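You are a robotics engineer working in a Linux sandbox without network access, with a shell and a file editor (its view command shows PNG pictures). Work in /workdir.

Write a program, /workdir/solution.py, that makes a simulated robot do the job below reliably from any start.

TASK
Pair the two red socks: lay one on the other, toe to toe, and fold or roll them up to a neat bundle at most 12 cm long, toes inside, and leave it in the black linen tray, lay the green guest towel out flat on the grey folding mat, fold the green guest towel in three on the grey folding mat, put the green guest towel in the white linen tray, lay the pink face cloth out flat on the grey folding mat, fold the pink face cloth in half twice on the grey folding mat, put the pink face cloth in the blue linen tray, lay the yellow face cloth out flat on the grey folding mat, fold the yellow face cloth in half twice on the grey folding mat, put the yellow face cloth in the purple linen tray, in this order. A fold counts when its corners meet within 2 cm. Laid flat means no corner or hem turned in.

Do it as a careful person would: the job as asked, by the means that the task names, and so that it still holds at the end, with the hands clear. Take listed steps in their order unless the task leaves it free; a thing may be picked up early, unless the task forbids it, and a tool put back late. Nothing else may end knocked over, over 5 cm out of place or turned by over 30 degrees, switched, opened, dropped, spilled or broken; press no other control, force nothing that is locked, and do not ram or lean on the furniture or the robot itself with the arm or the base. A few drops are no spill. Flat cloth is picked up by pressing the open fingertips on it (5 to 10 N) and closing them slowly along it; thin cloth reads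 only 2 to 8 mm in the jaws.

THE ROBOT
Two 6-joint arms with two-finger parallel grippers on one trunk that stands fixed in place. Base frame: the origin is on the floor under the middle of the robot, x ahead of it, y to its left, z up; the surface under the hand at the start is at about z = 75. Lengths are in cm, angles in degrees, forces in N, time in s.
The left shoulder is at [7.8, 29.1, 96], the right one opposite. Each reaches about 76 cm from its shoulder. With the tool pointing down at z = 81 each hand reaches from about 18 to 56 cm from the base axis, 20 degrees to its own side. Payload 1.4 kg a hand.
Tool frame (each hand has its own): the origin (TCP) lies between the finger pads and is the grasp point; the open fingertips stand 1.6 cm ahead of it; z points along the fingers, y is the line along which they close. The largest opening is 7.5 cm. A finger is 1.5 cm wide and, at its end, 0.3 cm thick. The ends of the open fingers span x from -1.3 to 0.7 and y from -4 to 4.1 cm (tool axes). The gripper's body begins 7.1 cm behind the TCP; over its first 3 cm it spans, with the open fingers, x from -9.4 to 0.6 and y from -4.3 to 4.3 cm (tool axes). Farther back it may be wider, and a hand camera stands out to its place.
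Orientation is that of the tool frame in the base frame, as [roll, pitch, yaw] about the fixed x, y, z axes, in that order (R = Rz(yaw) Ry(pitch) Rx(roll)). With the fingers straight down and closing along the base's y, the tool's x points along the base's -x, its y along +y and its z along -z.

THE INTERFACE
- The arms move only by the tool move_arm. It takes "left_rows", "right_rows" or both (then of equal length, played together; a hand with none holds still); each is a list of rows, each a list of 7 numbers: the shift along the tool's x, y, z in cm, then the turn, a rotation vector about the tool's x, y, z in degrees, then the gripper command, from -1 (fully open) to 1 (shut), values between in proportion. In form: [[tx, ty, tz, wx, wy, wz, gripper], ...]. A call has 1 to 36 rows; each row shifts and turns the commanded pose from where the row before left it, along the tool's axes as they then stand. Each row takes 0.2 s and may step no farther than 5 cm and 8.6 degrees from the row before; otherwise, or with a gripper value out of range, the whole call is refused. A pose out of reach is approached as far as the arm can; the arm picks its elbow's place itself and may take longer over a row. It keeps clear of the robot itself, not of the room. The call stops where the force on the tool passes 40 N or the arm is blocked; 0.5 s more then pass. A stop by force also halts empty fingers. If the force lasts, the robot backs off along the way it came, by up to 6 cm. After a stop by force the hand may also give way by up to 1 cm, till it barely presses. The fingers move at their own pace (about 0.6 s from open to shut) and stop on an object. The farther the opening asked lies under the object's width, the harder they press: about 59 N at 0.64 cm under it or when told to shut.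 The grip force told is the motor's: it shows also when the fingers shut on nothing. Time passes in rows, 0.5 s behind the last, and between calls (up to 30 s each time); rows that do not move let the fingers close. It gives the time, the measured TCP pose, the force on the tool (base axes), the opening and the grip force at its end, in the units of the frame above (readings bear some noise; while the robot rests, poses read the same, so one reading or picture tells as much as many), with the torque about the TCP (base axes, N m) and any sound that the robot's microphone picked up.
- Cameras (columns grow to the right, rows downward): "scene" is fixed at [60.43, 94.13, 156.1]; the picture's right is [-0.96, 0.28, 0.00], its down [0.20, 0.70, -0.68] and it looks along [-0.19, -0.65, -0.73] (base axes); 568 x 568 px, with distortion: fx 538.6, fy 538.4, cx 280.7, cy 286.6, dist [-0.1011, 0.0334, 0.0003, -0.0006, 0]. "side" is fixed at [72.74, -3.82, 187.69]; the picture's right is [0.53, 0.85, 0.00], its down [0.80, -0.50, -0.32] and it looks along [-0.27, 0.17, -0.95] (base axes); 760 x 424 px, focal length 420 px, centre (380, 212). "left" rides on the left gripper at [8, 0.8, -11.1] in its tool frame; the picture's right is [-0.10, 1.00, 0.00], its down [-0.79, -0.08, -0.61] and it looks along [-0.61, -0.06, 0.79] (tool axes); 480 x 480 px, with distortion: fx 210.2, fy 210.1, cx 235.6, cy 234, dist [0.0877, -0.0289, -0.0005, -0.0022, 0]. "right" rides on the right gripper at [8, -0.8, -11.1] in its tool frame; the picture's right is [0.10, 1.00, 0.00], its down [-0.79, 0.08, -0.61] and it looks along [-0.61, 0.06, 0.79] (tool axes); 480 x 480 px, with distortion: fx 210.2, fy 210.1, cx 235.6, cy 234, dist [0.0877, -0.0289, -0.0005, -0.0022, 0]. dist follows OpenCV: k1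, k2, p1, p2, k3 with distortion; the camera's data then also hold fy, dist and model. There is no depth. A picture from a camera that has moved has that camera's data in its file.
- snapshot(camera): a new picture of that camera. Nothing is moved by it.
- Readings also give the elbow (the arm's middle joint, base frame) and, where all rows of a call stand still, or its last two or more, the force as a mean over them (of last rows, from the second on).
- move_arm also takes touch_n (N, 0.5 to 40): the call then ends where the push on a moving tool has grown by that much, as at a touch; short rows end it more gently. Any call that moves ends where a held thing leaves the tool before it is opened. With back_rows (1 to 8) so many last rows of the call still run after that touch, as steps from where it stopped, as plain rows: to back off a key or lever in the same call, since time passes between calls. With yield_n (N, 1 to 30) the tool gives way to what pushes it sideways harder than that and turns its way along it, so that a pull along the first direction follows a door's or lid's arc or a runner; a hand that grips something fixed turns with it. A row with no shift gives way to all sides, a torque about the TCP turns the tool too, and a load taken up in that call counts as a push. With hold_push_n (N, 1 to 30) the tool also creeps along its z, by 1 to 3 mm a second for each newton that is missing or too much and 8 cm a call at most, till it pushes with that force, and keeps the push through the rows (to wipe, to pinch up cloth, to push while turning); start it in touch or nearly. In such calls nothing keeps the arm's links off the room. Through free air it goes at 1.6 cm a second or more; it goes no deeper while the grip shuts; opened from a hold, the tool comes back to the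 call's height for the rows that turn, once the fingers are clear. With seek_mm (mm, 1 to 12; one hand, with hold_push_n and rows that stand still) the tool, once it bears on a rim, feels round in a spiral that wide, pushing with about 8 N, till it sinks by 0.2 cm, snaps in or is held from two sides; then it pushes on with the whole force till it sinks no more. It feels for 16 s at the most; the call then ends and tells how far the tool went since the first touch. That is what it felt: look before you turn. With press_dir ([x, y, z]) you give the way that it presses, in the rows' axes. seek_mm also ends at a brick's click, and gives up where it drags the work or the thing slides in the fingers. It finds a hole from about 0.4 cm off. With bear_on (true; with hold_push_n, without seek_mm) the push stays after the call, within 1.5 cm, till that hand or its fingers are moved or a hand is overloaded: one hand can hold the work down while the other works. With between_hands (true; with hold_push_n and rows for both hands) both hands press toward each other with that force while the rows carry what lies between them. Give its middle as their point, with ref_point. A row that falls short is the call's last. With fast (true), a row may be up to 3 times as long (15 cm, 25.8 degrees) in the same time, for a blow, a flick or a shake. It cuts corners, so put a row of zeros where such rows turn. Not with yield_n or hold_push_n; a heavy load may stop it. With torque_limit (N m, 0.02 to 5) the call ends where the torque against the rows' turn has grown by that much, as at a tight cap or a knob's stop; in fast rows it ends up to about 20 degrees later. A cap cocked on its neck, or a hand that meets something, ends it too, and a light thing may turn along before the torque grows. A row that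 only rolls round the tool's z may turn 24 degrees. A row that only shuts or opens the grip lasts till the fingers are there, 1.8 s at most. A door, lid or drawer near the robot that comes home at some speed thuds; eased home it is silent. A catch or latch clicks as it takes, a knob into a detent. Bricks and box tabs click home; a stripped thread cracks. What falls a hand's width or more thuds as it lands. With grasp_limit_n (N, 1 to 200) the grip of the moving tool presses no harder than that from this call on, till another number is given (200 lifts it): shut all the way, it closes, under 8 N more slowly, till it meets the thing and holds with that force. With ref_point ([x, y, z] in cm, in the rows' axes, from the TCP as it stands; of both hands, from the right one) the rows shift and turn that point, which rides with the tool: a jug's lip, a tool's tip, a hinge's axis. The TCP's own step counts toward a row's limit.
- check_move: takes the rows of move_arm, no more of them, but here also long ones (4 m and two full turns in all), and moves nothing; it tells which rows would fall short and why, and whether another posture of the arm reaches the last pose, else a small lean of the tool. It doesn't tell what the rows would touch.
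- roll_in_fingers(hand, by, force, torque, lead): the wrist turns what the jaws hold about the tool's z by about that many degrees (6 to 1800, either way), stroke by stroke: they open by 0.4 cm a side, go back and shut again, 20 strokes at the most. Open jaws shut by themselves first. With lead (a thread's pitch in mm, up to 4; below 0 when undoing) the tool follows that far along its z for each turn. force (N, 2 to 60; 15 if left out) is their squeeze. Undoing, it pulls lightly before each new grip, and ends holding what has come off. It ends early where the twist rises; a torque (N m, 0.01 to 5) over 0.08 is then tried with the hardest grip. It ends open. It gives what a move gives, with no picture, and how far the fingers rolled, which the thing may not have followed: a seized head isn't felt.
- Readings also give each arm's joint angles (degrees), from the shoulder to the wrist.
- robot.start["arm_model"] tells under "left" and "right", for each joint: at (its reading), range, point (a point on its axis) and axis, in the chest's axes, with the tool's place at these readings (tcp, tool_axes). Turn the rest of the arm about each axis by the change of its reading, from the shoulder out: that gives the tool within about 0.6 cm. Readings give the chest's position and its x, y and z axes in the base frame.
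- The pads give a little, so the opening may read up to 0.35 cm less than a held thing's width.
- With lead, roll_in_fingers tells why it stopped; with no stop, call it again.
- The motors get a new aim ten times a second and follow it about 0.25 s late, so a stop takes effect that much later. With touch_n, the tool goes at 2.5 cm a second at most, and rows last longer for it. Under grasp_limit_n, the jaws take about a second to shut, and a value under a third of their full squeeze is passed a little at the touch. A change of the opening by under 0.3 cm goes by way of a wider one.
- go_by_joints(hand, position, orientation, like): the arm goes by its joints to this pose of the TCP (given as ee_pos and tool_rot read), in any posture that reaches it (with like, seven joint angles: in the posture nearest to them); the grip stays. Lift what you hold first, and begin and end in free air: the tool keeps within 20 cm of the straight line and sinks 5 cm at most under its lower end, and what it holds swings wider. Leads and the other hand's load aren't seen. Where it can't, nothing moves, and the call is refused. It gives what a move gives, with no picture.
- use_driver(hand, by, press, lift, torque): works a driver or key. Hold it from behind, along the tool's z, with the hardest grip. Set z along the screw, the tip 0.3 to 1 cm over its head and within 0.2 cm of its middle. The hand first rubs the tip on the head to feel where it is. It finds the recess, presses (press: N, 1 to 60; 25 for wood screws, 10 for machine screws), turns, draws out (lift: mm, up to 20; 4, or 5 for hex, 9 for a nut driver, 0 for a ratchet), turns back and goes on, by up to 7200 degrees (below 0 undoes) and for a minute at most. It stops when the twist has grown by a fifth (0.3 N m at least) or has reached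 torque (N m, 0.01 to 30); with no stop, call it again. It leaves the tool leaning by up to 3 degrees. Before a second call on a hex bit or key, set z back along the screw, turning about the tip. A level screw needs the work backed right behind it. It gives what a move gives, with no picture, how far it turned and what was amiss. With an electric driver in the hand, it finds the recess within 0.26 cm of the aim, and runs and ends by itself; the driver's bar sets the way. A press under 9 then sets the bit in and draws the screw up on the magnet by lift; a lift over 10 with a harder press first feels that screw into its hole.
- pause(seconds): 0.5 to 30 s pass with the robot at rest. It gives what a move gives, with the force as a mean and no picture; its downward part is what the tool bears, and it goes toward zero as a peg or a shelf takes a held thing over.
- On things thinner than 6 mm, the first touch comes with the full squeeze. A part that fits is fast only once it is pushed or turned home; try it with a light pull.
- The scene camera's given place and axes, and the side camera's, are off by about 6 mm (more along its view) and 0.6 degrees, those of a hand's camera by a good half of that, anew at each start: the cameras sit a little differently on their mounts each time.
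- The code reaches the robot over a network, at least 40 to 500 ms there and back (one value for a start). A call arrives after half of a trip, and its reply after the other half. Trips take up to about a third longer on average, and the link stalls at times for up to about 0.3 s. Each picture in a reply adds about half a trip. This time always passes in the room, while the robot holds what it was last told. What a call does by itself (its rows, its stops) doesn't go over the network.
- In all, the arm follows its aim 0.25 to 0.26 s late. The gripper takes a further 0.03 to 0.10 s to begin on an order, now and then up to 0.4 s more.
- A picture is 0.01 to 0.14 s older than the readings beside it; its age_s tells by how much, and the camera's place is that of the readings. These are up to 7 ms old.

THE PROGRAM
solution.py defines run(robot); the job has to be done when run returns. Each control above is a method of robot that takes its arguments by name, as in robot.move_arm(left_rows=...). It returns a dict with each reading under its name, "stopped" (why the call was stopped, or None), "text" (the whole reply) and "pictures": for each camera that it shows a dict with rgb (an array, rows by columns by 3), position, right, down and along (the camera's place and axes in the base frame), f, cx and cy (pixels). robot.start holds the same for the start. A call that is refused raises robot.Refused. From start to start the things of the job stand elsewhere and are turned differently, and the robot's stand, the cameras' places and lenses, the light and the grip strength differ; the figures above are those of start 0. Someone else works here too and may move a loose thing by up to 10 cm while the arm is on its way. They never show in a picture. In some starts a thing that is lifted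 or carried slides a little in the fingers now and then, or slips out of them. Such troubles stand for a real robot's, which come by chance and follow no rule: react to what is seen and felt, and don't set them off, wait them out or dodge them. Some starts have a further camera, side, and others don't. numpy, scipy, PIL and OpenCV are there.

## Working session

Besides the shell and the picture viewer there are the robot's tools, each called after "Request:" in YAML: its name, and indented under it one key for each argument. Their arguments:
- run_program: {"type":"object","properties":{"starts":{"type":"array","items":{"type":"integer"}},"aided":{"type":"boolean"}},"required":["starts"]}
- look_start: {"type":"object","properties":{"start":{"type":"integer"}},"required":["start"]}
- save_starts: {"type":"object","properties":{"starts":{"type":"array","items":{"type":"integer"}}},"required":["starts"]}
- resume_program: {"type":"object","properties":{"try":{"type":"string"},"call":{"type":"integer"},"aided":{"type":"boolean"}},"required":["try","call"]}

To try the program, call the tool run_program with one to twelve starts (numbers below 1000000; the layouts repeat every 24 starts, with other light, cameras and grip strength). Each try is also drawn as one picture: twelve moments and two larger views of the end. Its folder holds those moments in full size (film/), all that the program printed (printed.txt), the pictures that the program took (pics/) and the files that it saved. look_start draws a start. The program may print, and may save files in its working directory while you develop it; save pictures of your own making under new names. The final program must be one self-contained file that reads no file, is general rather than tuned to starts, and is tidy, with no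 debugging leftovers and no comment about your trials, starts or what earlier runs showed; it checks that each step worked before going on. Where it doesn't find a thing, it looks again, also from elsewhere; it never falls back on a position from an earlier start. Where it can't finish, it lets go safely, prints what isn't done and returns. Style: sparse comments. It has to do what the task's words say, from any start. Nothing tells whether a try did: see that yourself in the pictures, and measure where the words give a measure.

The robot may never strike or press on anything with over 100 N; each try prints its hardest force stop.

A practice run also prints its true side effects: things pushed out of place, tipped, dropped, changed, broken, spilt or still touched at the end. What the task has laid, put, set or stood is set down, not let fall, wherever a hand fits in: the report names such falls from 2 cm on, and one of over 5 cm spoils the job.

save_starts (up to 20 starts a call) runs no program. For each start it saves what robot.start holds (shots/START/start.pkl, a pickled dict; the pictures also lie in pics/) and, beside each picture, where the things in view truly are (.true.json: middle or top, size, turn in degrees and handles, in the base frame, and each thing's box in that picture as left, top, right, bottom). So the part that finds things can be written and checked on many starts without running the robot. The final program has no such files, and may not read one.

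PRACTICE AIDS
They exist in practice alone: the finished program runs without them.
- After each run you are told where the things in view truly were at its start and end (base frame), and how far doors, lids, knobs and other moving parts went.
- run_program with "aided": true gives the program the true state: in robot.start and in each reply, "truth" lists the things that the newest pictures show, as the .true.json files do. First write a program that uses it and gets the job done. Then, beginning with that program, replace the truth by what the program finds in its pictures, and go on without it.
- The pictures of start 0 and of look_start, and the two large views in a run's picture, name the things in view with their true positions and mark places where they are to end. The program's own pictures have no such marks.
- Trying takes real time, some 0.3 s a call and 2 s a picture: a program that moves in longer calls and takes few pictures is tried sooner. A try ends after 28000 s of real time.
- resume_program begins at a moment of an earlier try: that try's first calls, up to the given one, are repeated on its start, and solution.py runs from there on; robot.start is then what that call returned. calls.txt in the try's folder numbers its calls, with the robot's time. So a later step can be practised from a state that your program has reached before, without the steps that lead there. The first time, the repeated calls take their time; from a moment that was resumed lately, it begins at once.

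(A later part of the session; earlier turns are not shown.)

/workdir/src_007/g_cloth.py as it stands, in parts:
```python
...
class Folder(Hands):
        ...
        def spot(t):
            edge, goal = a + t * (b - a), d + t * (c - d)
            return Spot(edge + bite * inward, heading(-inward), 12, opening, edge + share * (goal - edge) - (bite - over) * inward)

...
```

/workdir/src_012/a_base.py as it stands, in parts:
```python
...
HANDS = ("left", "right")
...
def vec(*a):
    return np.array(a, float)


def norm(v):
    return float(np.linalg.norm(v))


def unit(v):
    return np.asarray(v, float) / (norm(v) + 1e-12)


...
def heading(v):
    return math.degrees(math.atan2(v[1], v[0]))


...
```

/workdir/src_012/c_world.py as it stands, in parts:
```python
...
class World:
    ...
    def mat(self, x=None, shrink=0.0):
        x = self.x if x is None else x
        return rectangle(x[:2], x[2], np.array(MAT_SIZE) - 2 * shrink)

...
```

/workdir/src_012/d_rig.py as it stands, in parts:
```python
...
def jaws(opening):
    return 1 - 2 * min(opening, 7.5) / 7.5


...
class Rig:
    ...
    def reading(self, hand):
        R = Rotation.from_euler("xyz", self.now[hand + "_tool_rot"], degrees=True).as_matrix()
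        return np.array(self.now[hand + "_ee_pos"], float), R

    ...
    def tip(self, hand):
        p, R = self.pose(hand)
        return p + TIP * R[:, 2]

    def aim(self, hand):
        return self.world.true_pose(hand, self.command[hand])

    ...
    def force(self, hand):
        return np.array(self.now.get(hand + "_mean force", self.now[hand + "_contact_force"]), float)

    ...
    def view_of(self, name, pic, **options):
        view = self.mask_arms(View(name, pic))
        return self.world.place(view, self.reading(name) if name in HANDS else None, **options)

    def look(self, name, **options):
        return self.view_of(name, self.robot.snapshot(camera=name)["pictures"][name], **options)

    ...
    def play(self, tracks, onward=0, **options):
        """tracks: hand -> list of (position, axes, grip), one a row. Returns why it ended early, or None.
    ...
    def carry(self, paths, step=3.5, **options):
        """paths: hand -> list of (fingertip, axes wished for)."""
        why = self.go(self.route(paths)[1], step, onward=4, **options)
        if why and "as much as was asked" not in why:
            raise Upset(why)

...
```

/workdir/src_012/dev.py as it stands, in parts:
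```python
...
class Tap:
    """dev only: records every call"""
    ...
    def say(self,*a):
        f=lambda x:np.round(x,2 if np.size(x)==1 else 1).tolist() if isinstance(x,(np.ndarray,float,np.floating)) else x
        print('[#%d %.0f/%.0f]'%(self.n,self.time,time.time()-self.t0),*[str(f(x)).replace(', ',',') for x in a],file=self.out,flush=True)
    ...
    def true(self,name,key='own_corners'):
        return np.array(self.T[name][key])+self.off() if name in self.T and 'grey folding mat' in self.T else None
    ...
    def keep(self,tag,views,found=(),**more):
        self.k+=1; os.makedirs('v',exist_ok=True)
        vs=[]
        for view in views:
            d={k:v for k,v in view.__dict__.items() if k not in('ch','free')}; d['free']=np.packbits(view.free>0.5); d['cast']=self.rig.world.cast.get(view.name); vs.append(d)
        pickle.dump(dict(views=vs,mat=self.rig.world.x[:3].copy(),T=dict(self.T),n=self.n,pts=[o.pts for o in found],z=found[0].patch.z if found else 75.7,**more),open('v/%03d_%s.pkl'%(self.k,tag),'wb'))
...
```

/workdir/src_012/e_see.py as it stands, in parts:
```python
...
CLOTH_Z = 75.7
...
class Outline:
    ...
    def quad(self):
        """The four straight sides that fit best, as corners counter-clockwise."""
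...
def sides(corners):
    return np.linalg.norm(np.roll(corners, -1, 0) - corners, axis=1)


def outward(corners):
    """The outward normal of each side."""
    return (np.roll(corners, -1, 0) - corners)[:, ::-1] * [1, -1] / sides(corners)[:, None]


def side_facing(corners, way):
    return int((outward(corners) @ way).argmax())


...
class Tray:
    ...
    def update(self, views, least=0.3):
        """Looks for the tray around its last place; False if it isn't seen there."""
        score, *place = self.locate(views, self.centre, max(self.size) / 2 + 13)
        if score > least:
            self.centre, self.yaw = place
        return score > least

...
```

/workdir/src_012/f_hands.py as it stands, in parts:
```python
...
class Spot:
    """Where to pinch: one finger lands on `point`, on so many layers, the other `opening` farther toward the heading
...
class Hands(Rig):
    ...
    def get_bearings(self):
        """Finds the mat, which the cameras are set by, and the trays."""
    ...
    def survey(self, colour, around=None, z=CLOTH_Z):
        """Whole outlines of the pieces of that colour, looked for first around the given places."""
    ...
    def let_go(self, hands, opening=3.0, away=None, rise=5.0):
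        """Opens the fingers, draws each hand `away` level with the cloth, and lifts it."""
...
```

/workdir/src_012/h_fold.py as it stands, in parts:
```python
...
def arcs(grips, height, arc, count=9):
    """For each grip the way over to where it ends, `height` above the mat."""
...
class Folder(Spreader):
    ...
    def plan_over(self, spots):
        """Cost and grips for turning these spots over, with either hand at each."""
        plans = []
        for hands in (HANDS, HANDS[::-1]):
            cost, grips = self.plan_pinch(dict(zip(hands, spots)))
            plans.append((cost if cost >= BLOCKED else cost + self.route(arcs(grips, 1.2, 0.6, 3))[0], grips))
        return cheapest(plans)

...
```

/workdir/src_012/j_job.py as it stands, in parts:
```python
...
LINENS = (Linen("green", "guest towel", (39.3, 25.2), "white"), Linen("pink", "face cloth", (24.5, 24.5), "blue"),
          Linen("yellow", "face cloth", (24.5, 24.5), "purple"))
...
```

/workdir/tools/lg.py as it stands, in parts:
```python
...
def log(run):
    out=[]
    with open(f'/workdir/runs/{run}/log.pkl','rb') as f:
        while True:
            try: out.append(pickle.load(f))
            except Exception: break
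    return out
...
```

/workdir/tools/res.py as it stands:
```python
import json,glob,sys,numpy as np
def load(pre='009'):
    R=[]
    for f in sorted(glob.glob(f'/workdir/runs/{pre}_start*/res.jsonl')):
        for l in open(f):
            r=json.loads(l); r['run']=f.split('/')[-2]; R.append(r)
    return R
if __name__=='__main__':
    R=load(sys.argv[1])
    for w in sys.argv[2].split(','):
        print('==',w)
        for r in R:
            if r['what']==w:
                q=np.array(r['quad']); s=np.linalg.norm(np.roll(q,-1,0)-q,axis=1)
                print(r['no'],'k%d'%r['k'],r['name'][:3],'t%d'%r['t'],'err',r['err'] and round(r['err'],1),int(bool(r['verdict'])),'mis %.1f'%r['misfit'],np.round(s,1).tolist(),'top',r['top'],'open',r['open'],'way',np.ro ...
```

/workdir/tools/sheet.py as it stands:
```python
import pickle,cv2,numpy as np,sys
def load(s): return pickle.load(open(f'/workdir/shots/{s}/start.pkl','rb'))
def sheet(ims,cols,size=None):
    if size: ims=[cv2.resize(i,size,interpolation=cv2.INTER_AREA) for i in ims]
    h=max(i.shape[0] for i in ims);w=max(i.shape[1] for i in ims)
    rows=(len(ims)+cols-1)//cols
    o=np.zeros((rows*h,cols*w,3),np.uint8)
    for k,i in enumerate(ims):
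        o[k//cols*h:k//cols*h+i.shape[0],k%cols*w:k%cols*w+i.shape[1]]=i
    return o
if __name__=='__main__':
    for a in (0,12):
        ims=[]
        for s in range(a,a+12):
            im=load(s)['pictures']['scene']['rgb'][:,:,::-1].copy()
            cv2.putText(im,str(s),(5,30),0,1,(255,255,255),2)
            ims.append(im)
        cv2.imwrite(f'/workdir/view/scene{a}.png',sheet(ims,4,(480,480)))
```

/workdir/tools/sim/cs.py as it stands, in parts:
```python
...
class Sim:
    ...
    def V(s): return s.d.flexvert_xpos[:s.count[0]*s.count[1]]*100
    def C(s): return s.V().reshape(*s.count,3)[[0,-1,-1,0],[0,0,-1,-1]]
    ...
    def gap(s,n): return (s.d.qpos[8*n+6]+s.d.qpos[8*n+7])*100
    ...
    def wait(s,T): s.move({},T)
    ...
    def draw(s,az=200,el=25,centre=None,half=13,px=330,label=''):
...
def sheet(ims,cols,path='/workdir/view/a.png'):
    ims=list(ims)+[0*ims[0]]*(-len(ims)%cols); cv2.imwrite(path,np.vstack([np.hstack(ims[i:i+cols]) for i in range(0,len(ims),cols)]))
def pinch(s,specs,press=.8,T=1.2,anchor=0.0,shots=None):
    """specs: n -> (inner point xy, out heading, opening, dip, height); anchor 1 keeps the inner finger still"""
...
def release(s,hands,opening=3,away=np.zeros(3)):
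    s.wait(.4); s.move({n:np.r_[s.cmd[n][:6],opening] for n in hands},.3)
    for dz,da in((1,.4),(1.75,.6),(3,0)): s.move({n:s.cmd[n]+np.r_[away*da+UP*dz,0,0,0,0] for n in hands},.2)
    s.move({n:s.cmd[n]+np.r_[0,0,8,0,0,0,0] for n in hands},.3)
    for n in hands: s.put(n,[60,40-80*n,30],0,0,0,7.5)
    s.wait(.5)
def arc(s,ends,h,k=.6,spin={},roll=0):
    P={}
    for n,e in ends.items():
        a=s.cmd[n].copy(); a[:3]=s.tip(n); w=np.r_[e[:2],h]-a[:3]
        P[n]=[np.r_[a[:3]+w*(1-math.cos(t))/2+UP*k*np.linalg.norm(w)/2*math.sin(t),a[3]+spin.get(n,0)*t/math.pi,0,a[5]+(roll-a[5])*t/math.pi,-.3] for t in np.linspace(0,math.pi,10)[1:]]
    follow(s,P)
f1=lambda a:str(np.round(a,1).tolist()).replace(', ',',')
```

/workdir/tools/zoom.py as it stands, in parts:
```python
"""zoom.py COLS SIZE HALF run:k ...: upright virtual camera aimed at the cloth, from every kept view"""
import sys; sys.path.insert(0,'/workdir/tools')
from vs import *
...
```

```bash
cd /workdir; export OMP_NUM_THREADS=1; cat > tools/q4.py <<'E'
import sys,re; sys.path.insert(0,'/workdir/tools')
from res import *
R=load(sys.argv[1]); rows=[]; P={}; says={}
for r in R:
    if r['what']=='pinch': P[r['run'],r['hand']]=r
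    if r['what']=='half' and r['C0'] is not None:
        if r['run'] not in says: says[r['run']]=[(int(l[2:].split()[0]),l.split('] ',1)[1]) for l in open('/workdir/runs/%s/say.txt'%r['run']) if l.startswith('[#')]
        S=[l for n,l in says[r['run']] if n<=r['n']]
        def last(k): return [json.loads(x) for x in [l for l in S if l.startswith(k)][-1].split()[1:]]
        down,shut,over=last('down'),last('shut'),last('over')
        u=-np.array(r['way']); C0=np.array(r['C0']); C=np.array(r['C']); o=np.argsort(C0[:,:2]@u)
        for i,(h,(pt,ends,_)) in enumerate(r['grips'].items()):
            pt=np.array(pt); ends=np.array(ends); m=o[:2][np.linalg.norm(C0[o[:2],:2]-pt,axis=1).argmin()]; f=o[2:][np.linalg.norm(C0[o[2:],:2]-ends,axis=1).argmin()]; p=P[r['run'],h]
            d=(np.array(down[2*i][:2])-C0[m,:2])@u+p['opening']/2; s=(np.array(shut[4*i][:2])-C0[m,:2])@u; e=np.array(over[3*i])
            rows.append([r['no'],r['k'],h=='left',d,s,p['gap'],over[3*i+2],e[:2]@u,e[2],p['lean'],r['V']['away'],r['V']['arc'],r['V']['anchor1'],r['V']['push'],r['V']['squeeze'],C[m,2]-75.3,(C[m,:2]-ends)@u,(C[f,:2]-C0[f,:2])@u,u[0]])
A=np.array(rows,float); N='no k left bite shut gap gap2 eu ez lean away arc anchor push squeeze z top low ux'.split(); A=A[A[:,16]>0]
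np.set_printoptions(precision=2,suppress=True,linewidth=200); print(N); print(A)
for y,xs in (('top','left bite shut gap2 eu ez lean away arc anchor push z'),('top','bite away z eu'),('low','left bite shut gap lean anchor push away arc ux')):
    X=np.c_[np.ones(len(A)),A[:,[N.index(x) for x in xs.split()]]]; Y=A[:,N.index(y)]; b=np.linalg.lstsq(X,Y,rcond=None)[0]; s=np.sqrt(((Y-X@b)**2).sum()/(len(Y)-len(b)))
    print(y,'sd',Y.std().round(2),'res',s.round(2),*['%s %.2f(%.2f)'%t for t in zip(['c']+xs.split(),b,s*np.sqrt(np.diag(np.linalg.inv(X.T@X))))])
E
python3 tools/q4.py 012
```

```text
['no', 'k', 'left', 'bite', 'shut', 'gap', 'gap2', 'eu', 'ez', 'lean', 'away', 'arc', 'anchor', 'push', 'squeeze', 'z', 'top', 'low', 'ux']
[[ 43.    24.     0.     1.98   1.73   0.53   0.52  -0.1    0.2   21.36   1.5    0.55   0.8    4.     8.     0.7    3.09  -1.43  -1.  ]
 [ 43.    24.     1.     1.9    1.36   0.61   0.51  -0.09  -0.     4.     1.5    0.55   0.8    4.     8.     0.4    4.73  -1.24  -1.  ]
 [ 43.    53.     1.     2.28   1.43   0.51   0.5   -0.4    0.3    8.06   1.5    0.8    0.     4.     8.     0.9    3.84  -1.44   1.  ]
 [ 43.    53.     0.     1.08   0.14   0.92   0.47  -0.4    0.1   21.36   1.5    0.8    0.     4.     8.     2.9    4.65  -1.74   1.  ]
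 [ 43.    66.     0.     2.71   1.66   1.22   1.03  -0.19  -0.2    8.06   1.5    0.55   0.     7.    14.     2.4    2.79   0.39  -0.99]
 [ 43.    66.     1.     1.8    1.14   0.45   0.44  -0.4   -0.1    8.06   1.5    0.55   0.     7.    14.     0.9    2.99  -1.56  -0.99]
 [ 43.    97.     0.     2.41   1.98   0.48   0.48  -0.58  -0.2    8.06   0.     0.55   0.     7.    14.     0.3    1.78  -1.42  -1.  ]
 [ 43.    97.     1.     1.31   0.86   0.47   0.46  -0.4   -0.     8.06   0.     0.55   0.     7.    14.     0.7    3.9   -1.36  -1.  ]
 [ 43.   125.     0.     2.36   1.58   0.49   0.47  -0.3    0.2   14.55   0.     0.55   0.     4.     8.     0.5    2.69  -1.88  -0.99]
 [ 43.   125.     1.     1.62   0.99   0.62   0.47  -0.52   0.2    4.     0.     0.55   0.     4.     8.     2.3    2.31  -1.45  -0.99]
 [ 62.    27.     1.     1.37   1.62   0.55   0.55  -0.2   -0.1   37.19   1.5    0.55   0.8    7.     8.     0.9    4.32  -2.48   1.  ]
 [ 62.    27.     0.     1.97   2.02   0.89   0.53  -0.2    0.3    8.06   1.5    0.55   0.8    7.     8.     0.6    3.54  -1.18   1.  ]
 [ 62.    37.     1.     1.86   2.11   0.5    0.5   -0.1    0.2   27.27   1.5    0.55   0.8    4.     8.     1.     2.96  -0.99   1.  ]
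 [ 62.    37.     0.     2.02   1.97   0.65   0.4   -0.2    0.3    4.     1.5    0.55   0.8    4.     8.     0.4    3.52  -1.09   1.  ]
 [ 62.    56.     1.     1.59   1.69   0.53   0.47  -0.2    0.2   14.55   0.     0.55   0.8    7.    14.     0.3    3.07  -1.1    1.  ]
 [ 62.    56.     0.     1.83   1.81   0.34   0.32  -0.1    0.1   14.55   0.     0.55   0.8    7.    14.     0.3    3.5   -0.89   1.  ]
 [ 62.    99.     1.     1.6    1.76   0.47   0.47  -0.21   0.2   37.19   0.     0.55   0.8    7.    14.     0.7    2.6   -0.9    1.  ]
 [ 62.    99.     0.     2.12   2.08   0.51   0.49  -0.1    0.3    8.06   0.     0.55   0.8    7.    14.     0.5    4.01  -0.8    1.  ]
 [ 62.   119.     0.     2.03   1.     0.47   0.43  -0.51  -0.1   37.19   1.5    0.55   0.     7.    14.     0.9    2.37  -1.5   -1.  ]
 [ 62.   119.     1.     0.83  -0.1    0.35   0.31  -0.31  -0.3   21.36   1.5    0.55   0.     7.    14.     0.3    2.96  -2.29  -1.  ]
 [ 62.   142.     0.     1.76   1.33   0.34   0.33  -0.1    0.2    8.06   0.     0.55   0.8    4.    14.     0.3    2.54  -1.3   -1.  ]
 [ 62.   142.     1.     1.89   1.43   0.54   0.42  -0.11   0.     8.06   0.     0.55   0.8    4.    14.     1.9    2.44  -1.4   -1.  ]
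 [ 74.    21.     0.     1.85   1.51   1.43   0.3   -0.29   0.     4.     1.5    0.8    0.     7.     8.     1.2    2.91   0.08  -1.  ]
 [ 74.    21.     1.     1.19   0.73   0.55   0.48  -0.4   -0.    21.36   1.5    0.8    0.     7.     8.     2.2    1.91  -1.06  -1.  ]
 [ 74.    75.     0.     1.35   0.81   0.36   0.31  -0.51   0.     4.     0.     0.8    0.     4.    14.     0.3    2.    -0.49  -1.  ]
 [ 74.    75.     1.     1.45   0.69   0.36   0.33  -0.1    0.3   14.55   0.     0.8    0.     4.    14.     0.3    3.43  -1.87  -1.  ]
 [ 74.   107.     0.     2.52   1.56   0.52   0.51  -0.6    0.2    4.     0.     0.55   0.     4.     8.     0.6    2.76  -1.19  -1.  ]
 [ 74.   107.     1.     1.5    0.65   0.56   0.53  -0.5    0.2   14.55   0.     0.55   0.     4.     8.     2.3    2.61  -0.69  -1.  ]
 [ 74.   139.     0.     2.14   1.59   0.6    0.51  -0.49  -0.     4.     1.5    0.55   0.     7.    14.     0.5    2.56  -1.77  -1.  ]
 [ 74.   139.     1.     1.61   1.17   0.47   0.47  -0.7   -0.2   14.55   1.5    0.55   0.     7.    14.     1.4    2.9   -0.04  -1.  ]
 [ 74.   159.     0.     1.83   2.06   1.25   0.49  -0.4    0.     4.     0.     0.55   0.8    7.     8.     0.5    1.7   -0.18  -0.99]
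 [ 74.   159.     1.     1.34   1.32   1.24   0.52  -0.2   -0.    14.55   0.     0.55   0.8    7.     8.     0.9    3.54  -0.45  -0.99]
 [ 76.    21.     0.     2.15   1.61   0.6    0.49  -0.2    0.3    4.     1.5    0.55   0.8    4.     8.     0.4    4.43  -0.86  -1.  ]
 [ 76.    21.     1.     1.23   0.66   0.5    0.49   0.01  -0.2   41.16   1.5    0.55   0.8    4.     8.     1.9    1.66  -1.84  -1.  ]
 [ 76.    56.     0.     1.56   1.55   0.55   0.51  -0.21   0.1    4.     0.     0.55   0.8    4.    14.     0.7    3.1   -0.53  -1.  ]
 [ 76.    56.     1.     1.57   1.28   0.31   0.3   -0.1    0.1   14.55   0.     0.55   0.8    4.    14.     0.3    2.93  -1.73  -1.  ]
 [ 76.    78.     1.     1.96   1.42   0.81   0.73   0.1    0.3   14.55   1.5    0.8    0.8    7.     8.     2.1    3.47  -1.19   1.  ]
 [ 76.    78.     0.     2.14   1.78   0.8    0.49   0.1    0.2   14.55   1.5    0.8    0.8    7.     8.     0.7    4.23  -1.59   1.  ]
 [ 76.   118.     0.     1.81   1.16   0.53   0.46  -0.4    0.2    8.06   0.     0.55   0.     4.    14.     0.5    3.35  -1.4   -1.  ]
 [ 76.   118.     1.     1.71   0.97   0.82   0.43  -0.3    0.1    8.06   0.     0.55   0.     4.    14.     0.9    2.36  -1.41  -1.  ]
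 [ 76.   155.     0.     1.68   0.93   1.04   0.42  -0.6   -0.     4.     1.5    0.55   0.     7.    14.     0.5    3.08  -2.2   -1.  ]
 [ 76.   155.     1.     1.88   1.23   0.6    0.5   -0.4    0.    21.36   1.5    0.55   0.     7.    14.     1.6    2.68  -1.4   -1.  ]
 [ 77.    25.     0.     2.33   1.23   0.6    0.52  -0.1    0.3   14.55   0.     0.55   0.     4.     8.     0.3    3.12  -1.28  -1.  ]
 [ 77.    25.     1.     2.23   1.03   0.67   0.53  -0.3   -0.     4.     0.     0.55   0.     4.     8.     1.3    3.08  -0.88  -1.  ]
 [ 77.    60.     0.     2.7    2.15   0.4    0.34  -0.     0.1   14.55   1.5    0.55   0.8    4.     8.     0.3    2.65  -1.6   -1.  ]
 [ 77.    60.     1.     2.32   1.76   0.38   0.34  -0.2    0.1    4.     1.5    0.55   0.8    4.     8.     0.3    2.95  -0.4   -1.  ]
 [ 77.   101.     0.     2.09   1.66   0.32   0.29  -0.2    0.1   14.55   1.5    0.8    0.8    4.    14.     0.4    2.59  -1.01  -1.  ]
 [ 77.   101.     1.     1.56   1.41   0.44   0.43  -0.51   0.2    4.     1.5    0.8    0.8    4.    14.     0.7    4.6   -0.48  -1.  ]
 [ 77.   147.     0.     1.89   1.94   0.38   0.35  -0.3   -0.1   14.55   1.5    0.55   0.8    7.     8.     0.4    3.     0.03  -1.  ]
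 [ 77.   147.     1.     1.5    1.66   0.56   0.58  -0.2    0.1    4.     1.5    0.55   0.8    7.     8.     2.2    2.78   0.82  -1.  ]]
top sd 0.75 res 0.66 c 2.48(1.40) left 0.07(0.22) bite -0.18(0.54) shut -0.67(0.52) gap2 2.36(1.17) eu -0.02(0.83) ez 2.16(0.81) lean -0.01(0.01) away 0.37(0.15) arc 0.50(1.15) anchor 0.57(0.58) push 0.05(0.09) z -0.45(0.20)
top sd 0.75 res 0.73 c 3.63(0.58) bite -0.22(0.27) away 0.27(0.14) z -0.18(0.16) eu 0.85(0.56)
low sd 0.67 res 0.6 c -2.79(1.11) left 0.17(0.19) bite -0.43(0.41) shut 0.83(0.42) gap 0.51(0.37) lean -0.02(0.01) anchor 0.04(0.38) push 0.05(0.07) away -0.01(0.13) arc 1.18(0.98) ux -0.27(0.12)
```

```bash
cd /workdir; export OMP_NUM_THREADS=1; cat tools/sim/t1.py | head -40; cat tools/vs.py | head -50; PLAIN=1 python3 tools/zoom.py 3 500 14 012_74:21,107,139 012_43:53,66 012_76:138
```

```text
from cs import *
import sys
ims=[]
for young,cnt in((1e4,13),(5e4,13),(2e4,16)):
    t0=time.time(); s=Sim(young=young,count=(cnt,cnt)); s.wait(.2)
    pinch(s,{0:((12.25-1.9,10),10,2.9,3,.3),1:((12.25-1.9,-10),-10,2.9,3,.3)}); print('gap',s.gap(0),s.gap(1))
    arc(s,{0:(-12.25+1.9,10),1:(-12.25+1.9,-10)},1.8); ims.append(s.draw(250,20,half=16)); release(s,(0,1)); ims.append(s.draw(250,20,half=16))
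    print(young,f1(s.C()),s.V()[:,2].max(),time.time()-t0,s.d.time,s.d.ncon)
    pinch(s,{0:((-6,-12.25+2.2),-90,3.6,12,.5)}); print('gap',s.gap(0)); ims.append(s.draw(180,10))
    arc(s,{0:(-6,12.25-2.2)},2.2); ims.append(s.draw(180,20)); release(s,(0,)); ims.append(s.draw(160,30))
    print(f1(s.C()),s.V()[:,2].max(),time.time()-t0,s.d.time,s.d.ncon,flush=True)
sheet(ims,5)
"""vs.py COLS SIZE globs...: sheet of kept views; TOP=half (cm) draws them from above around the outline"""
import pickle,glob,sys,cv2,numpy as np,os
sys.path.insert(0,'/workdir/tools')
from sheet import sheet
G={}
exec(''.join(open(f'/workdir/src/{n}.py').read()+'\n' for n in 'a_base b_view c_world d_rig e_see'.split()),G)
def lv(f): return pickle.load(open(f,'rb'))
def mkview(d):
    v=G['View'](d['name'],dict(rgb=d['rgb'],position=d['pos'],right=d['R'][:,0],down=d['R'][:,1],along=d['R'][:,2],f=d['K'][0,0],fy=d['K'][1,1],cx=d['K'][0,2],cy=d['K'][1,2],dist=d['dist']))
    v.free=np.unpackbits(d['free'])[:v.free.size].reshape(v.free.shape).astype(np.float32)
    c=d.get('cast')
    if c is not None and len(c)==3: v.ch-=c
    else: v.balance(np.r_[c if c is not None else (0,0),4.4],G['raised'](np.mgrid[18:66:1.5,-45:45:1.5].reshape(2,-1).T,75.3))
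    return v
def top(views,centre,half,size,z=75.7):
    g=np.indices((size,size)).transpose(1,2,0)*(2*half/(size-1)); grid=G['raised'](centre+half-g,z)
    out=np.zeros((size,size,3),np.uint8); best=np.zeros((size,size))
    for v in views:
        uv=v.project(grid); w=(G['sample'](np.ones_like(v.free),uv)>0.99)*(0.01+(G['sample'](v.free,uv)>0.99))*(v.K[0,0]*(v.pos[2]-z)/((grid-v.pos)**2).sum(-1))
        im=cv2.remap(v.rgb,uv.astype(np.float32),None,cv2.INTER_CUBIC); m=w>best; out[m]=im[m][:,::-1]; best=np.maximum(best,w)
    return out,lambda p:tuple(np.round((centre+half-np.array(p)[:2])[::-1]*(size-1)/(2*half)).astype(int).tolist())
def pic(f,size=None,half=None):
    d=lv(f)
    if half and d['pts']:
        P=np.concatenate(d['pts']); c=(P.max(0)+P.min(0))/2
        im,px=top([mkview(v) for v in d['views']],c,half,size)
        if os.environ.get('GAM'): im=(255*(im/255.)**0.6).astype(np.uint8)
        col=os.path.basename(f)[4:-4]
        if 'grey folding mat' in d['T'] and not os.environ.get('PLAIN'):
            off=d['mat'][:2]-np.array(d['T']['grey folding mat']['top'][:2])
            for n,t in d['T'].items():
                if n.startswith(col) and 'own_corners' in t:
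                    for k,p in enumerate(t['own_corners']): cv2.circle(im,px(np.array(p[:2])+off),3,[(255,0,0),(0,0,0),(255,255,255),(255,0,255)][k],1)
    else:
        im=d['views'][0]['rgb'][:,:,::-1].copy()
        if d['views'][0]['name']!='scene': im=im[::-1,::-1].copy()
        if size: im=cv2.resize(im,(size,size),interpolation=cv2.INTER_AREA)
    cv2.putText(im,f.split('/')[-3].split('_start')[-1]+' '+os.path.basename(f)[:-4]+' #%d'%d['n'],(4,14),0,0.45,(0,255,255),1)
    return im
if __name__=='__main__':
    fs=[f for p in sys.argv[3:] for f in sorted(glob.glob('/workdir/runs/'+p+('' if p.endswith('.pkl') else '.pkl')))]
    cv2.imwrite('/workdir/view/a.png',sheet([pic(f,int(sys.argv[2]),float(os.environ.get('TOP',0))) for f in fs],int(sys.argv[1]))); print(len(fs))
6
```

View /workdir/view/a.png

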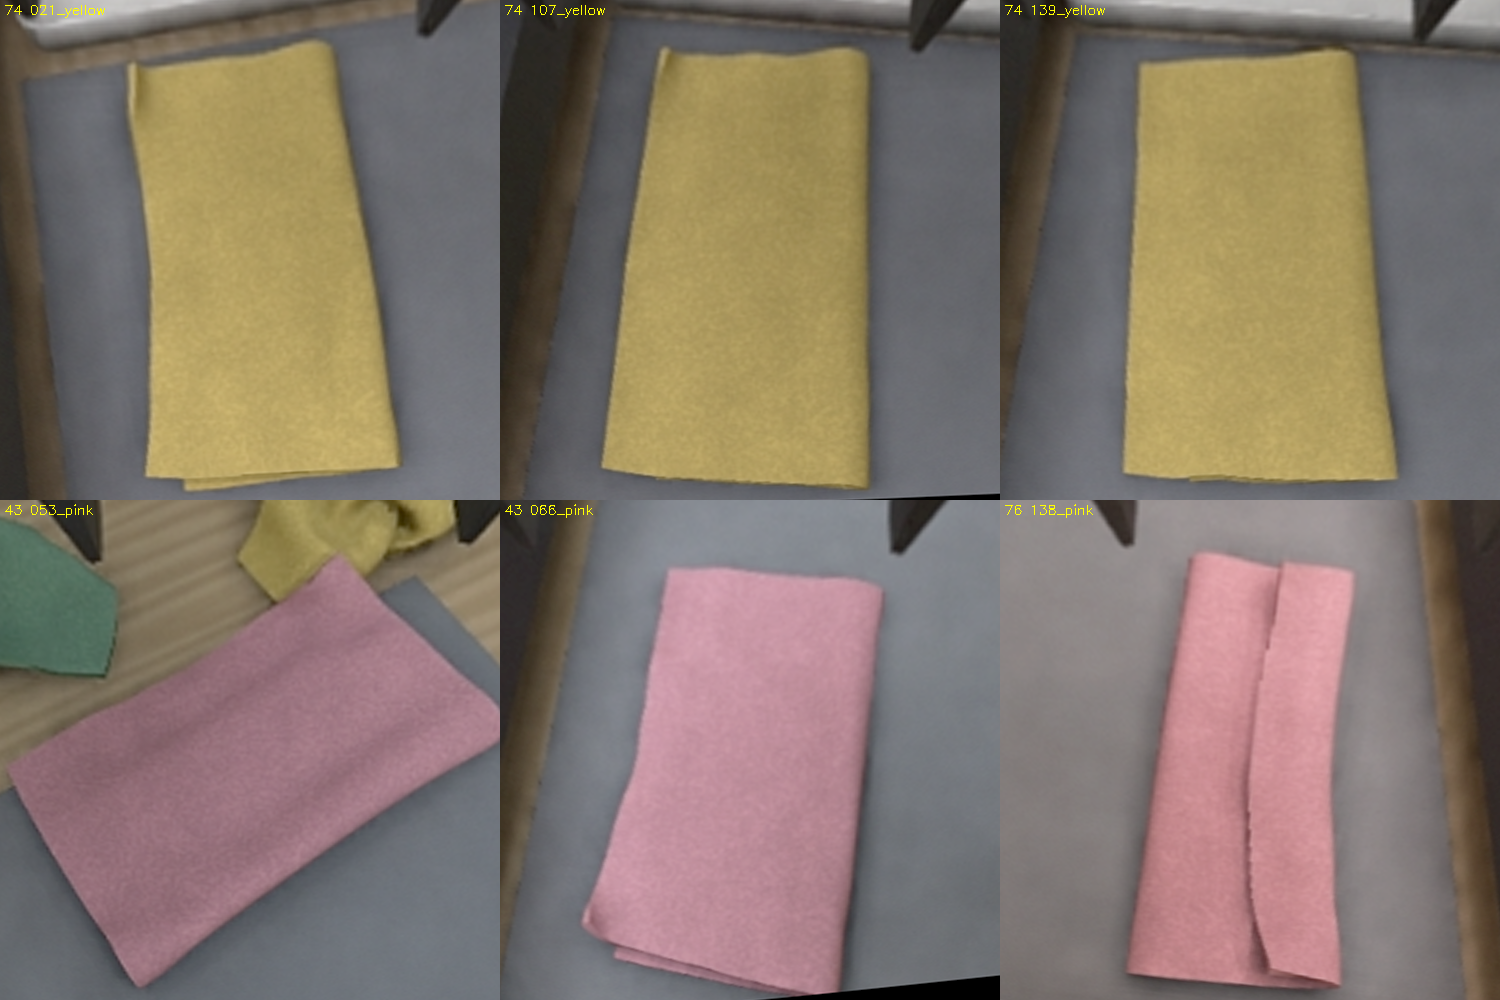

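```bash
cd /workdir/tools/sim; export OMP_NUM_THREADS=1; cat > t2.py <<'E'
from cs import *
import sys
ims=[]
for young,cnt in((5e3,10),(3e4,10)):
    t0=time.time(); s=Sim(young=young,count=(cnt,cnt)); s.wait(.2)
    pinch(s,{0:((12.25-1.9,10),10,2.9,3,.3),1:((12.25-1.9,-10),-10,2.9,3,.3)}); print('gap',s.gap(0),s.gap(1),f1(s.C()),time.time()-t0,flush=True); ims.append(s.draw(250,20,half=16))
    arc(s,{0:(-12.25+1.9,10),1:(-12.25+1.9,-10)},1.8); ims.append(s.draw(250,20,half=16)); release(s,(0,1)); ims.append(s.draw(250,20,half=16))
    print(young,f1(s.C()),s.V()[:,2].max(),time.time()-t0,s.d.time,s.d.ncon,flush=True)
sheet(ims,3)
E
timeout 200 python3 t2.py
```

```text
gap -0.3000210531882397 -0.30000453315730785 [[-12.3,-12.3,0.3],[12.2,-12.3,0.3],[12.2,12.2,0.3],[-12.3,12.2,0.3]] 2.065493106842041
5000.0 [[-12.3,-12.3,0.3],[12.2,-12.3,0.3],[12.2,12.2,0.3],[-12.3,12.2,0.3]] 0.27998710607916405 2.978968620300293 7.499999999999396 100
gap -0.30001759575593884 -0.3000045301604763 [[-12.3,-12.3,0.3],[12.2,-12.3,0.3],[12.2,12.2,0.3],[-12.3,12.2,0.3]] 2.128728151321411
30000.0 [[-12.3,-12.3,0.3],[12.2,-12.3,0.3],[12.2,12.2,0.3],[-12.3,12.2,0.3]] 0.27998710607916405 3.0465922355651855 7.499999999999396 100
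```

View /workdir/view/a.png

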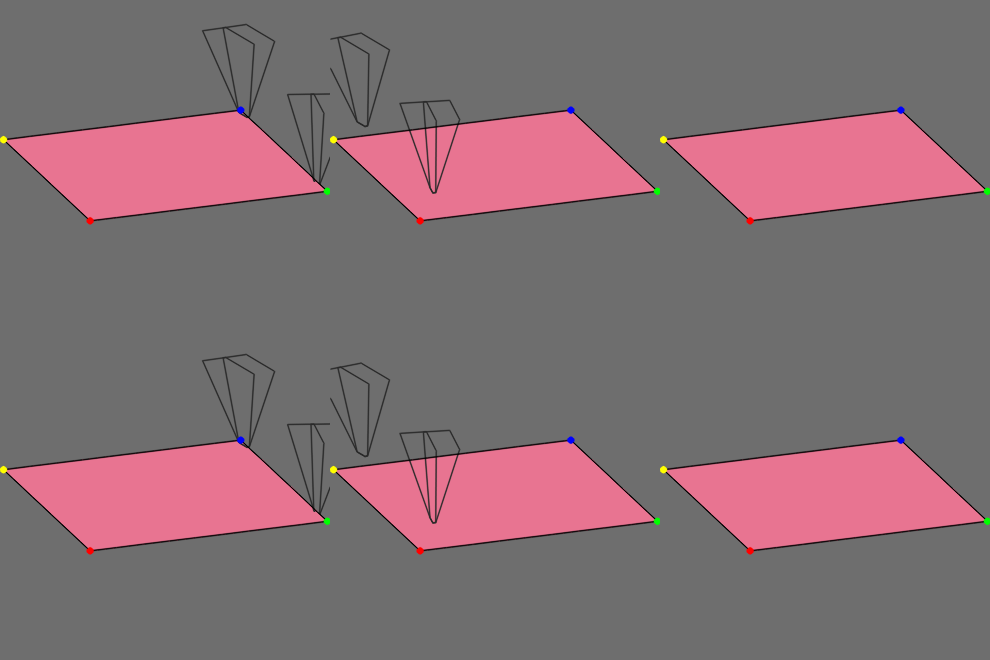

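```bash
cd /workdir; ls runs | grep -E "^01[01]"; head -5 runs/012_start74/calls.txt | cut -c1-200; for s in 74 77 76 62 43 84 75 81 72; do echo $s; grep -E "PLAN (half|part)" runs/012_start$s/say.txt | head -3 | cut -c1-100; done; cat tools/lg.py; ls runs/012_start74/pics | head -8; cat build.sh
```

```text
010_start48
011_start65
1 4.3 s move_arm
2 4.5 s snapshot
3 6.9 s move_arm
4 7.0 s snapshot
5 12.1 s move_arm
74
[#66 152/761] PLAN half 1.16 ['right','left'] [1.0,-0.1] {'past': 0.5,'tuck': 0.0}
[#252 613/2027] PLAN half 0.91 ['right','left'] [1.0,-0.0] {'past': 0.5,'tuck': 0.0}
[#393 937/2912] PLAN half 1.27 ['right','left'] [1.0,0.0] {'past': 1.0,'tuck': 0.0}
77
[#71 162/857] PLAN half 0.88 ['right','left'] [1.0,0.0] {'past': 1.0,'tuck': 1.2}
[#81 196/929] PLAN half 0.68 ['right','left'] [1.0,0.0] {'past': 1.0,'tuck': 1.2,'arc': 0.55,'away':
[#211 510/1847] PLAN half 1.13 ['right','left'] [1.0,-0.0] {'past': 0.5,'tuck': 1.2}
76
[#66 145/699] PLAN half 3.0 ['right','left'] [1.0,-0.0] {'past': 1.0,'tuck': 1.2}
[#200 485/1548] PLAN half 1.67 ['right','left'] [1.0,-0.1] {'past': 1.0,'tuck': 1.2}
[#288 705/2135] PLAN half 4.78 ['left','right'] [-1.0,0.0] {'past': 0.5,'tuck': 0.0}
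62
[#89 201/1000] PLAN half 2.83 ['left','right'] [-1.0,0.0] {'past': 0.5,'tuck': 1.2}
[#127 298/1233] PLAN half 2.35 ['left','right'] [-1.0,0.0] {'past': 1.0,'tuck': 0.0}
[#198 464/1719] PLAN half 5.34 ['left','right'] [-1.0,0.1] {'past': 0.5,'tuck': 0.0}
43
[#74 196/914] PLAN half 1.11 ['right','left'] [1.0,0.0] {'past': 1.0,'tuck': 0.0}
[#189 485/1682] PLAN half 1.82 ['left','right'] [-1.0,-0.0] {'past': 1.0,'tuck': 0.0}
[#241 620/2023] PLAN half 0.86 ['right','left'] [1.0,-0.1] {'past': 0.5,'tuck': 1.2}
84
[#94 229/1015] PLAN part 3.74 ['left','right'] [-1.0,0.0] {}
[#241 600/2031] PLAN part 4.21 ['left','right'] [-1.0,0.0] {}
[#549 1367/4198] PLAN part 4.04 ['left','right'] [-1.0,0.0] {}
75
81
[#92 246/1004] PLAN part 3.34 ['left','right'] [-1.0,0.0] {}
[#102 269/1044] PLAN part 3.64 ['left','right'] [-1.0,0.0] {'anchor1': 0.8,'push': 7.0,'squeeze': 8.
72
[#145 339/1392] PLAN part 6.28 ['left','right'] [-1.0,0.0] {}
[#291 702/2342] PLAN part 11.42 ['left','right'] [-1.0,0.0] {}
[#309 739/2427] PLAN part 11.27 ['left','right'] [-1.0,0.0] {}
import pickle,glob,sys
import numpy as np, cv2
sys.path.insert(0,'/workdir/tools')
from sheet import sheet
def log(run):
    out=[]
    with open(f'/workdir/runs/{run}/log.pkl','rb') as f:
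        while True:
            try: out.append(pickle.load(f))
            except Exception: break
    return out
def extra(r):
    return [l for l in r['text'].split('\n') if not l.startswith(('time_s','left_','right_','chest','left joints allow','right joints allow'))]
000_left.json
000_left.png
000_right.json
000_right.png
000_scene.json
000_scene.png
000_side.json
000_side.png
#!/bin/bash
cd /workdir/src; out=/workdir/solution.py; : > $out
for f in "$@"; do cat $f.py >> $out; printf '\n\n' >> $out; done
python3 -c "import ast;ast.parse(open('$out').read())"
```

```bash
cd /workdir; export OMP_NUM_THREADS=1; mkdir -p states; cat > tools/state.py <<'E'
"""state.py RUN CALL: the calibration as it stood at that call, by replaying the pictures"""
import sys,glob,pickle,json,numpy as np,cv2,os
sys.path.insert(0,'/workdir/tools')
from lg import log
G={}
exec(''.join(open(f'/workdir/src/{n}.py').read()+'\n' for n in 'a_base b_view c_world d_rig e_see f_hands'.split()),G)
def picture(f):
    d=json.load(open(f[:-4]+'.json')); d['rgb']=cv2.imread(f)[:,:,::-1]; return d
class Stub:
    def __init__(s,run):
        s.start=pickle.load(open('/workdir/shots/%d/start.pkl'%(int(run.split('start')[1])%24),'rb'))
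        s.start['pictures']={c:picture(f'/workdir/runs/{run}/pics/000_{c}.png') for c in ('scene','left','right')}
def state(run,call):
    rig=G['Hands'](Stub(run)); rig.get_bearings()
    fs=iter(sorted([f for f in glob.glob(f'/workdir/runs/{run}/pics/*.png') if not os.path.basename(f).startswith('000')],key=lambda f:int(os.path.basename(f).split('_')[0]))); n={'left':0,'right':0}
    for name,kw,r,t in log(run)[:call]:
        if name!='snapshot': rig.now=r; continue
        f=next(fs); c=kw['camera']; assert c in f; tips=c!='scene' and rig.gap(c)>7.3 and rig.reading(c)[0][2]>94 and n[c]<2
        if tips: n[c]+=1
        rig.view_of(c,picture(f),tips=tips)
    w=rig.world
    return dict(x=w.x.tolist(),info=w.info.astype(np.float32).tobytes(),cast={k:v.tolist() for k,v in w.cast.items()},fixed=w.fixed,trays={c:(None if t.centre is None else t.centre.tolist(),float(t.yaw)) for c,t in rig.trays.items()})
if __name__=='__main__':
    for a in sys.argv[1:]:
        run,call=a.split(':'); pre,no=run.split('_'); s=state(f'{pre}_start{no}',int(call)); pickle.dump(s,open(f'/workdir/states/{no}.pkl','wb')); print(a,np.round(s['x'][:9],2),np.round(s['x'][18:24],2),s['trays'])
E
python3 tools/state.py 012_74:66 012_76:66 012_77:71 012_84:94; python3 - <<'E'
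import pickle,glob
for s in (74,76):
    f=sorted(glob.glob(f'/workdir/runs/012_start{s}/v/018*'))[0]; print(f,pickle.load(open(f,'rb'))['mat'])
E
sed -n 64,68p runs/012_start74/calls.txt
```

```text
012_74:66 [ 32.89 -18.05  -0.41   0.53  -0.38   0.3    1.13   0.49   5.86] [ 0.24  0.39 -0.68  3.55  1.69 -0.37] {'black': ([67.31308156064657, 9.814993605099858], 0.0), 'white': ([35.31308156064657, 14.314993605099858], 0.0), 'blue': ([25.813081560646573, 30.814993605099858], 0.0), 'purple': ([45.31308156064657, 32.81499360509986], 1.0)}
012_76:66 [ 3.358e+01 -7.760e+00  1.600e-01 -1.000e-02 -7.100e-01 -2.400e-01
  2.080e+00  4.800e-01 -4.890e+00] [ 0.4  -0.3   0.55  0.14  1.6   3.76] {'black': ([70.89979151879264, 24.53427697097433], -19.0), 'white': ([32.89979151879264, 22.53427697097433], 0.0), 'blue': ([25.89979151879264, 40.53427697097433], 0.0), 'purple': ([43.89979151879264, 41.03427697097433], -1.0)}
012_77:71 [33.95 16.96 -0.82  1.17 -0.77 -0.6  -0.42  1.39  2.19] [-0.38  0.56 -0.22  2.47  1.59 -0.82] {'black': ([65.86890767017779, 46.55748988347917], -23.0), 'white': ([33.36890767017779, 47.55748988347917], 0.0), 'blue': ([25.36890767017779, 66.05748988347918], -4.0), 'purple': ([44.36890767017779, 65.55748988347918], 1.0)}
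012_84:94 [34.44 12.15 -0.51  1.24 -0.46  0.21 -2.14  1.37  0.24] [-0.26  0.6  -0.33  0.48  1.01 -2.23] {'black': ([67.03208866287574, 55.83407806325214], -43.0), 'white': ([32.53208866287574, 41.83407806325214], 0.0), 'blue': ([26.032088662875744, 60.33407806325214], 0.0), 'purple': ([44.03208866287574, 60.33407806325214], 1.0)}
/workdir/runs/012_start74/v/018_yellow.pkl [ 32.94579397 -18.0182139   -0.35456043]
/workdir/runs/012_start76/v/018_pink.pkl [ 3.36377520e+01 -7.76509215e+00 -1.65415404e-02]
64 150.1 s snapshot
65 152.4 s move_arm
66 152.6 s snapshot
67 158.2 s move_arm
68 158.3 s snapshot
```

```bash
cd /workdir; export OMP_NUM_THREADS=1; cat > src/x_base.py <<'E'
import base64, zlib
class Exp(Valet):
    def restore(self):
        s=pickle.loads(zlib.decompress(base64.b64decode(STATES[self.robot.no]))); w=self.world
        w.x=np.array(s['x']); w.info=np.frombuffer(s['info'],np.float32).reshape(45,45).astype(float); w.cast={k:np.array(v) for k,v in s['cast'].items()}; w.fixed=s['fixed']
        w.info+=1e-3*np.eye(45)
        for c,(p,y) in s['trays'].items(): self.trays[c].centre,self.trays[c].yaw=None if p is None else np.array(p),y
        self.looks={h:3 for h in HANDS}; self.slack=0.5
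    def C(self): return self.robot.true(self.L.name)
    def peek(self,tag,cams):
        for c in cams: self.robot.keep(tag,[self.look(c,**({'own':False} if c in HANDS else {}))])
        self.robot.say('PEEK',tag,self.C(),*[x for h in cams if h in HANDS for x in (h,self.tip(h),self.gap(h),self.force(h))])
    def see(self,tag,around=None,layers=1):
        o=self.survey(self.L.colour,self.world.mat(shrink=4) if around is None else around,CLOTH_Z+0.25*(layers-1))[0]
        self.robot.say('SEE',tag,self.C(),sides(o.quad()),self.robot.T[self.L.name].get('top_z')); return o
def run(robot):
    tap=Tap(robot,1500); f=Exp(tap); tap.rig=f; f.restore(); f.L=LINENS[tap.no%3]
    try: trial(f,tap)
    except (Exception,TimeUp): tap.say('ABORT',traceback.format_exc()[-500:])
E
cat > mkx.sh <<'E'
#!/bin/bash
cd /workdir; python3 - <<'P'
import glob,zlib,base64,os
open('src/x_states.py','w').write('STATES=%r\n'%{int(os.path.basename(f)[:-4]):base64.b64encode(zlib.compress(open(f,'rb').read())).decode() for f in glob.glob('states/*.pkl')})
P
./build.sh a_base b_view c_world d_rig e_see f_hands g_cloth h_fold i_socks j_job dev x_states x_base ${1:-x_t}
E
chmod +x mkx.sh; cat > src/x_t.py <<'E'
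def trial(f,tap):
    bite,anchor,inset={74:(2.7,1.0,2.7),76:(2.7,1.0,1.4),77:(1.9,0,2.2)}[tap.no]
    tap.P.update(push=4.0,squeeze=10.0,anchor1=anchor)
    o=f.see('flat'); q=o.quad(); k=side_facing(q,vec(1,0)); (a,b,c,d),out=np.roll(q,-k,0),outward(q)[k]; spots=[]
    for s,corner,goal in((1,a,d),(-1,b,c)):
        edge=corner+s*inset*unit(b-a); sp=Spot(edge-bite*out,heading(out),8,bite+1.0,1,4.0,over=True); sp.ends=goal+s*inset*unit(c-d)+3.0*out; spots.append(sp)
    cost,grips=f.plan_over(spots); tap.say('cost',cost,*[x for h,g in grips.items() for x in (h,g.spot.point,g.ends,g.yaw)])
    assert f.pinch(o,grips); f.peek('shut',HANDS)
    paths=arcs(grips,1.3,0.55); f.carry({h:p[:-1] for h,p in paths.items()},2.5); f.peek('near',HANDS)
    f.carry({h:p[-1:] for h,p in paths.items()},1.0); f.peek('end',HANDS)
    f.play({h:[(*f.aim(h),jaws(3.5))]*3 for h in HANDS}); f.peek('open',HANDS)
    f.let_go(grips); o=f.see('half',layers=2)
E
./mkx.sh
```

```text
(no output)
```

Request:
resume_program:
  try: "012_start74"
  call: 66
  aided: true

```text
start 74: the program ran to its end; ended at 185 s after 23 calls; force stops 0; side effects: none; picture: runs/013_start74/film.png
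truly, at the start (base frame, cm): linen sock top [67.1, 10.3, 75.4], turned 88.0 degrees; red sock middle [27.5, -12.9, 75.7], its own corners (two of the hem, then the upper outer ends) [[19.4, -25.0, 75.8], [33.5, -15.7, 75.8], [31.9, 1.7, 75.8], [26.3, 0.8, 76.0]], the middle of its top edge [26.2, -15.4, 75.4], 100% lying open; red sock middle [43.4, -18.3, 75.7], its own corners (two of the hem, then the upper outer ends) [[37.3, -31.5, 75.8], [49.8, -20.1, 75.8], [45.4, -3.2, 75.9], [40.0, -4.9, 76.0]], the middle of its top edge [42.5, -21.0, 75.4], 100% lying open; green guest towel middle [61.5, -11.6, 77.9], its own corners [[62.5, -4.4, 75.3], [69.8, -11.3, 75.8], [54.2, -22.8, 75.4], [65.0, -6.0, 80.0]], 21% lying open; grey folding mat top [34.0, -17.8, 75.3], turned 90.0 degrees; linen towel top [33.0, 13.7, 75.4], turned -90.0 degrees; pink face cloth middle [41.8, -49.9, 77.0], its own corners [[34.6, -44.4, 76.1], [39.0, -52.0, 75.3], [37.7, -60.7, 75.3], [37.8, -42.9, 76.4]], 30% lying open; linen pink top [26.0, 31.4, 75.4], turned -90.0 degrees; yellow face cloth middle [59.5, -39.8, 76.9], its own corners [[67.6, -33.7, 77.5], [67.4, -42.6, 76.5], [61.3, -52.6, 76.8], [58.9, -31.2, 75.3]], 32% lying open; linen yellow top [45.2, 31.9, 75.4], turned -87.0 degrees; white linen tray middle [33.0, 13.7, 76.5], turned -90.0 degrees; blue linen tray middle [26.0, 31.4, 76.5], turned -90.0 degrees; purple linen tray middle [45.2, 31.9, 76.5], turned -87.0 degrees
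truly, at the end (base frame, cm): linen sock top [67.1, 10.3, 75.4], turned 88.0 degrees; red sock middle [68.2, 10.3, 76.9], its own corners (two of the hem, then the upper outer ends) [[70.8, 8.1, 77.5], [64.6, 14.7, 76.1], [69.5, 13.6, 75.6], [68.9, 8.0, 75.5]], the middle of its top edge [63.2, 8.4, 77.3], 43% lying open; red sock middle [68.4, 9.8, 76.9], its own corners (two of the hem, then the upper outer ends) [[70.0, 9.1, 76.5], [63.5, 14.0, 77.0], [68.3, 12.4, 75.6], [67.6, 7.2, 75.5]], the middle of its top edge [64.3, 8.2, 75.9], 33% lying open; green guest towel middle [61.5, -11.6, 77.9], its own corners [[62.5, -4.4, 75.3], [69.8, -11.3, 75.8], [54.2, -22.8, 75.4], [65.0, -6.0, 80.0]], 21% lying open; grey folding mat top [34.0, -17.8, 75.3], turned 90.0 degrees; linen towel top [33.0, 13.7, 75.4], turned -90.0 degrees; pink face cloth middle [41.5, -49.8, 77.0], its own corners [[34.6, -44.5, 76.1], [39.0, -52.0, 75.3], [37.8, -60.9, 75.2], [37.3, -42.1, 75.3]], 31% lying open; linen pink top [26.0, 31.4, 75.4], turned -90.0 degrees; yellow face cloth middle [30.0, -10.6, 76.0], its own corners [[23.3, -21.9, 76.9], [24.0, -22.4, 75.6], [26.1, 1.9, 76.2], [26.0, 2.3, 77.4]], 51% lying open; linen yellow top [45.2, 31.9, 75.4], turned -87.0 degrees; address label middle [37.5, 48.0, 82.5], turned -90.0 degrees; label feeder middle [40.1, 48.0, 78.7], turned -90.0 degrees; blue linen tray middle [26.0, 31.4, 76.5], turned -90.0 degrees; red tape gun middle [35.4, 62.9, 77.9], turned 2.0 degrees; purple linen tray middle [45.2, 31.9, 76.5], turned -87.0 degrees; brown carton right bottom flap middle [25.8, 79.5, 75.4], turned to -0.0 degrees (shut 90.0, open 0.0)
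truly, parts that move: brown carton right bottom flap turns from 90 (shut) to 0 (open) degrees: -0 at the start, -0 to -0 on the way, -0 at the end
```

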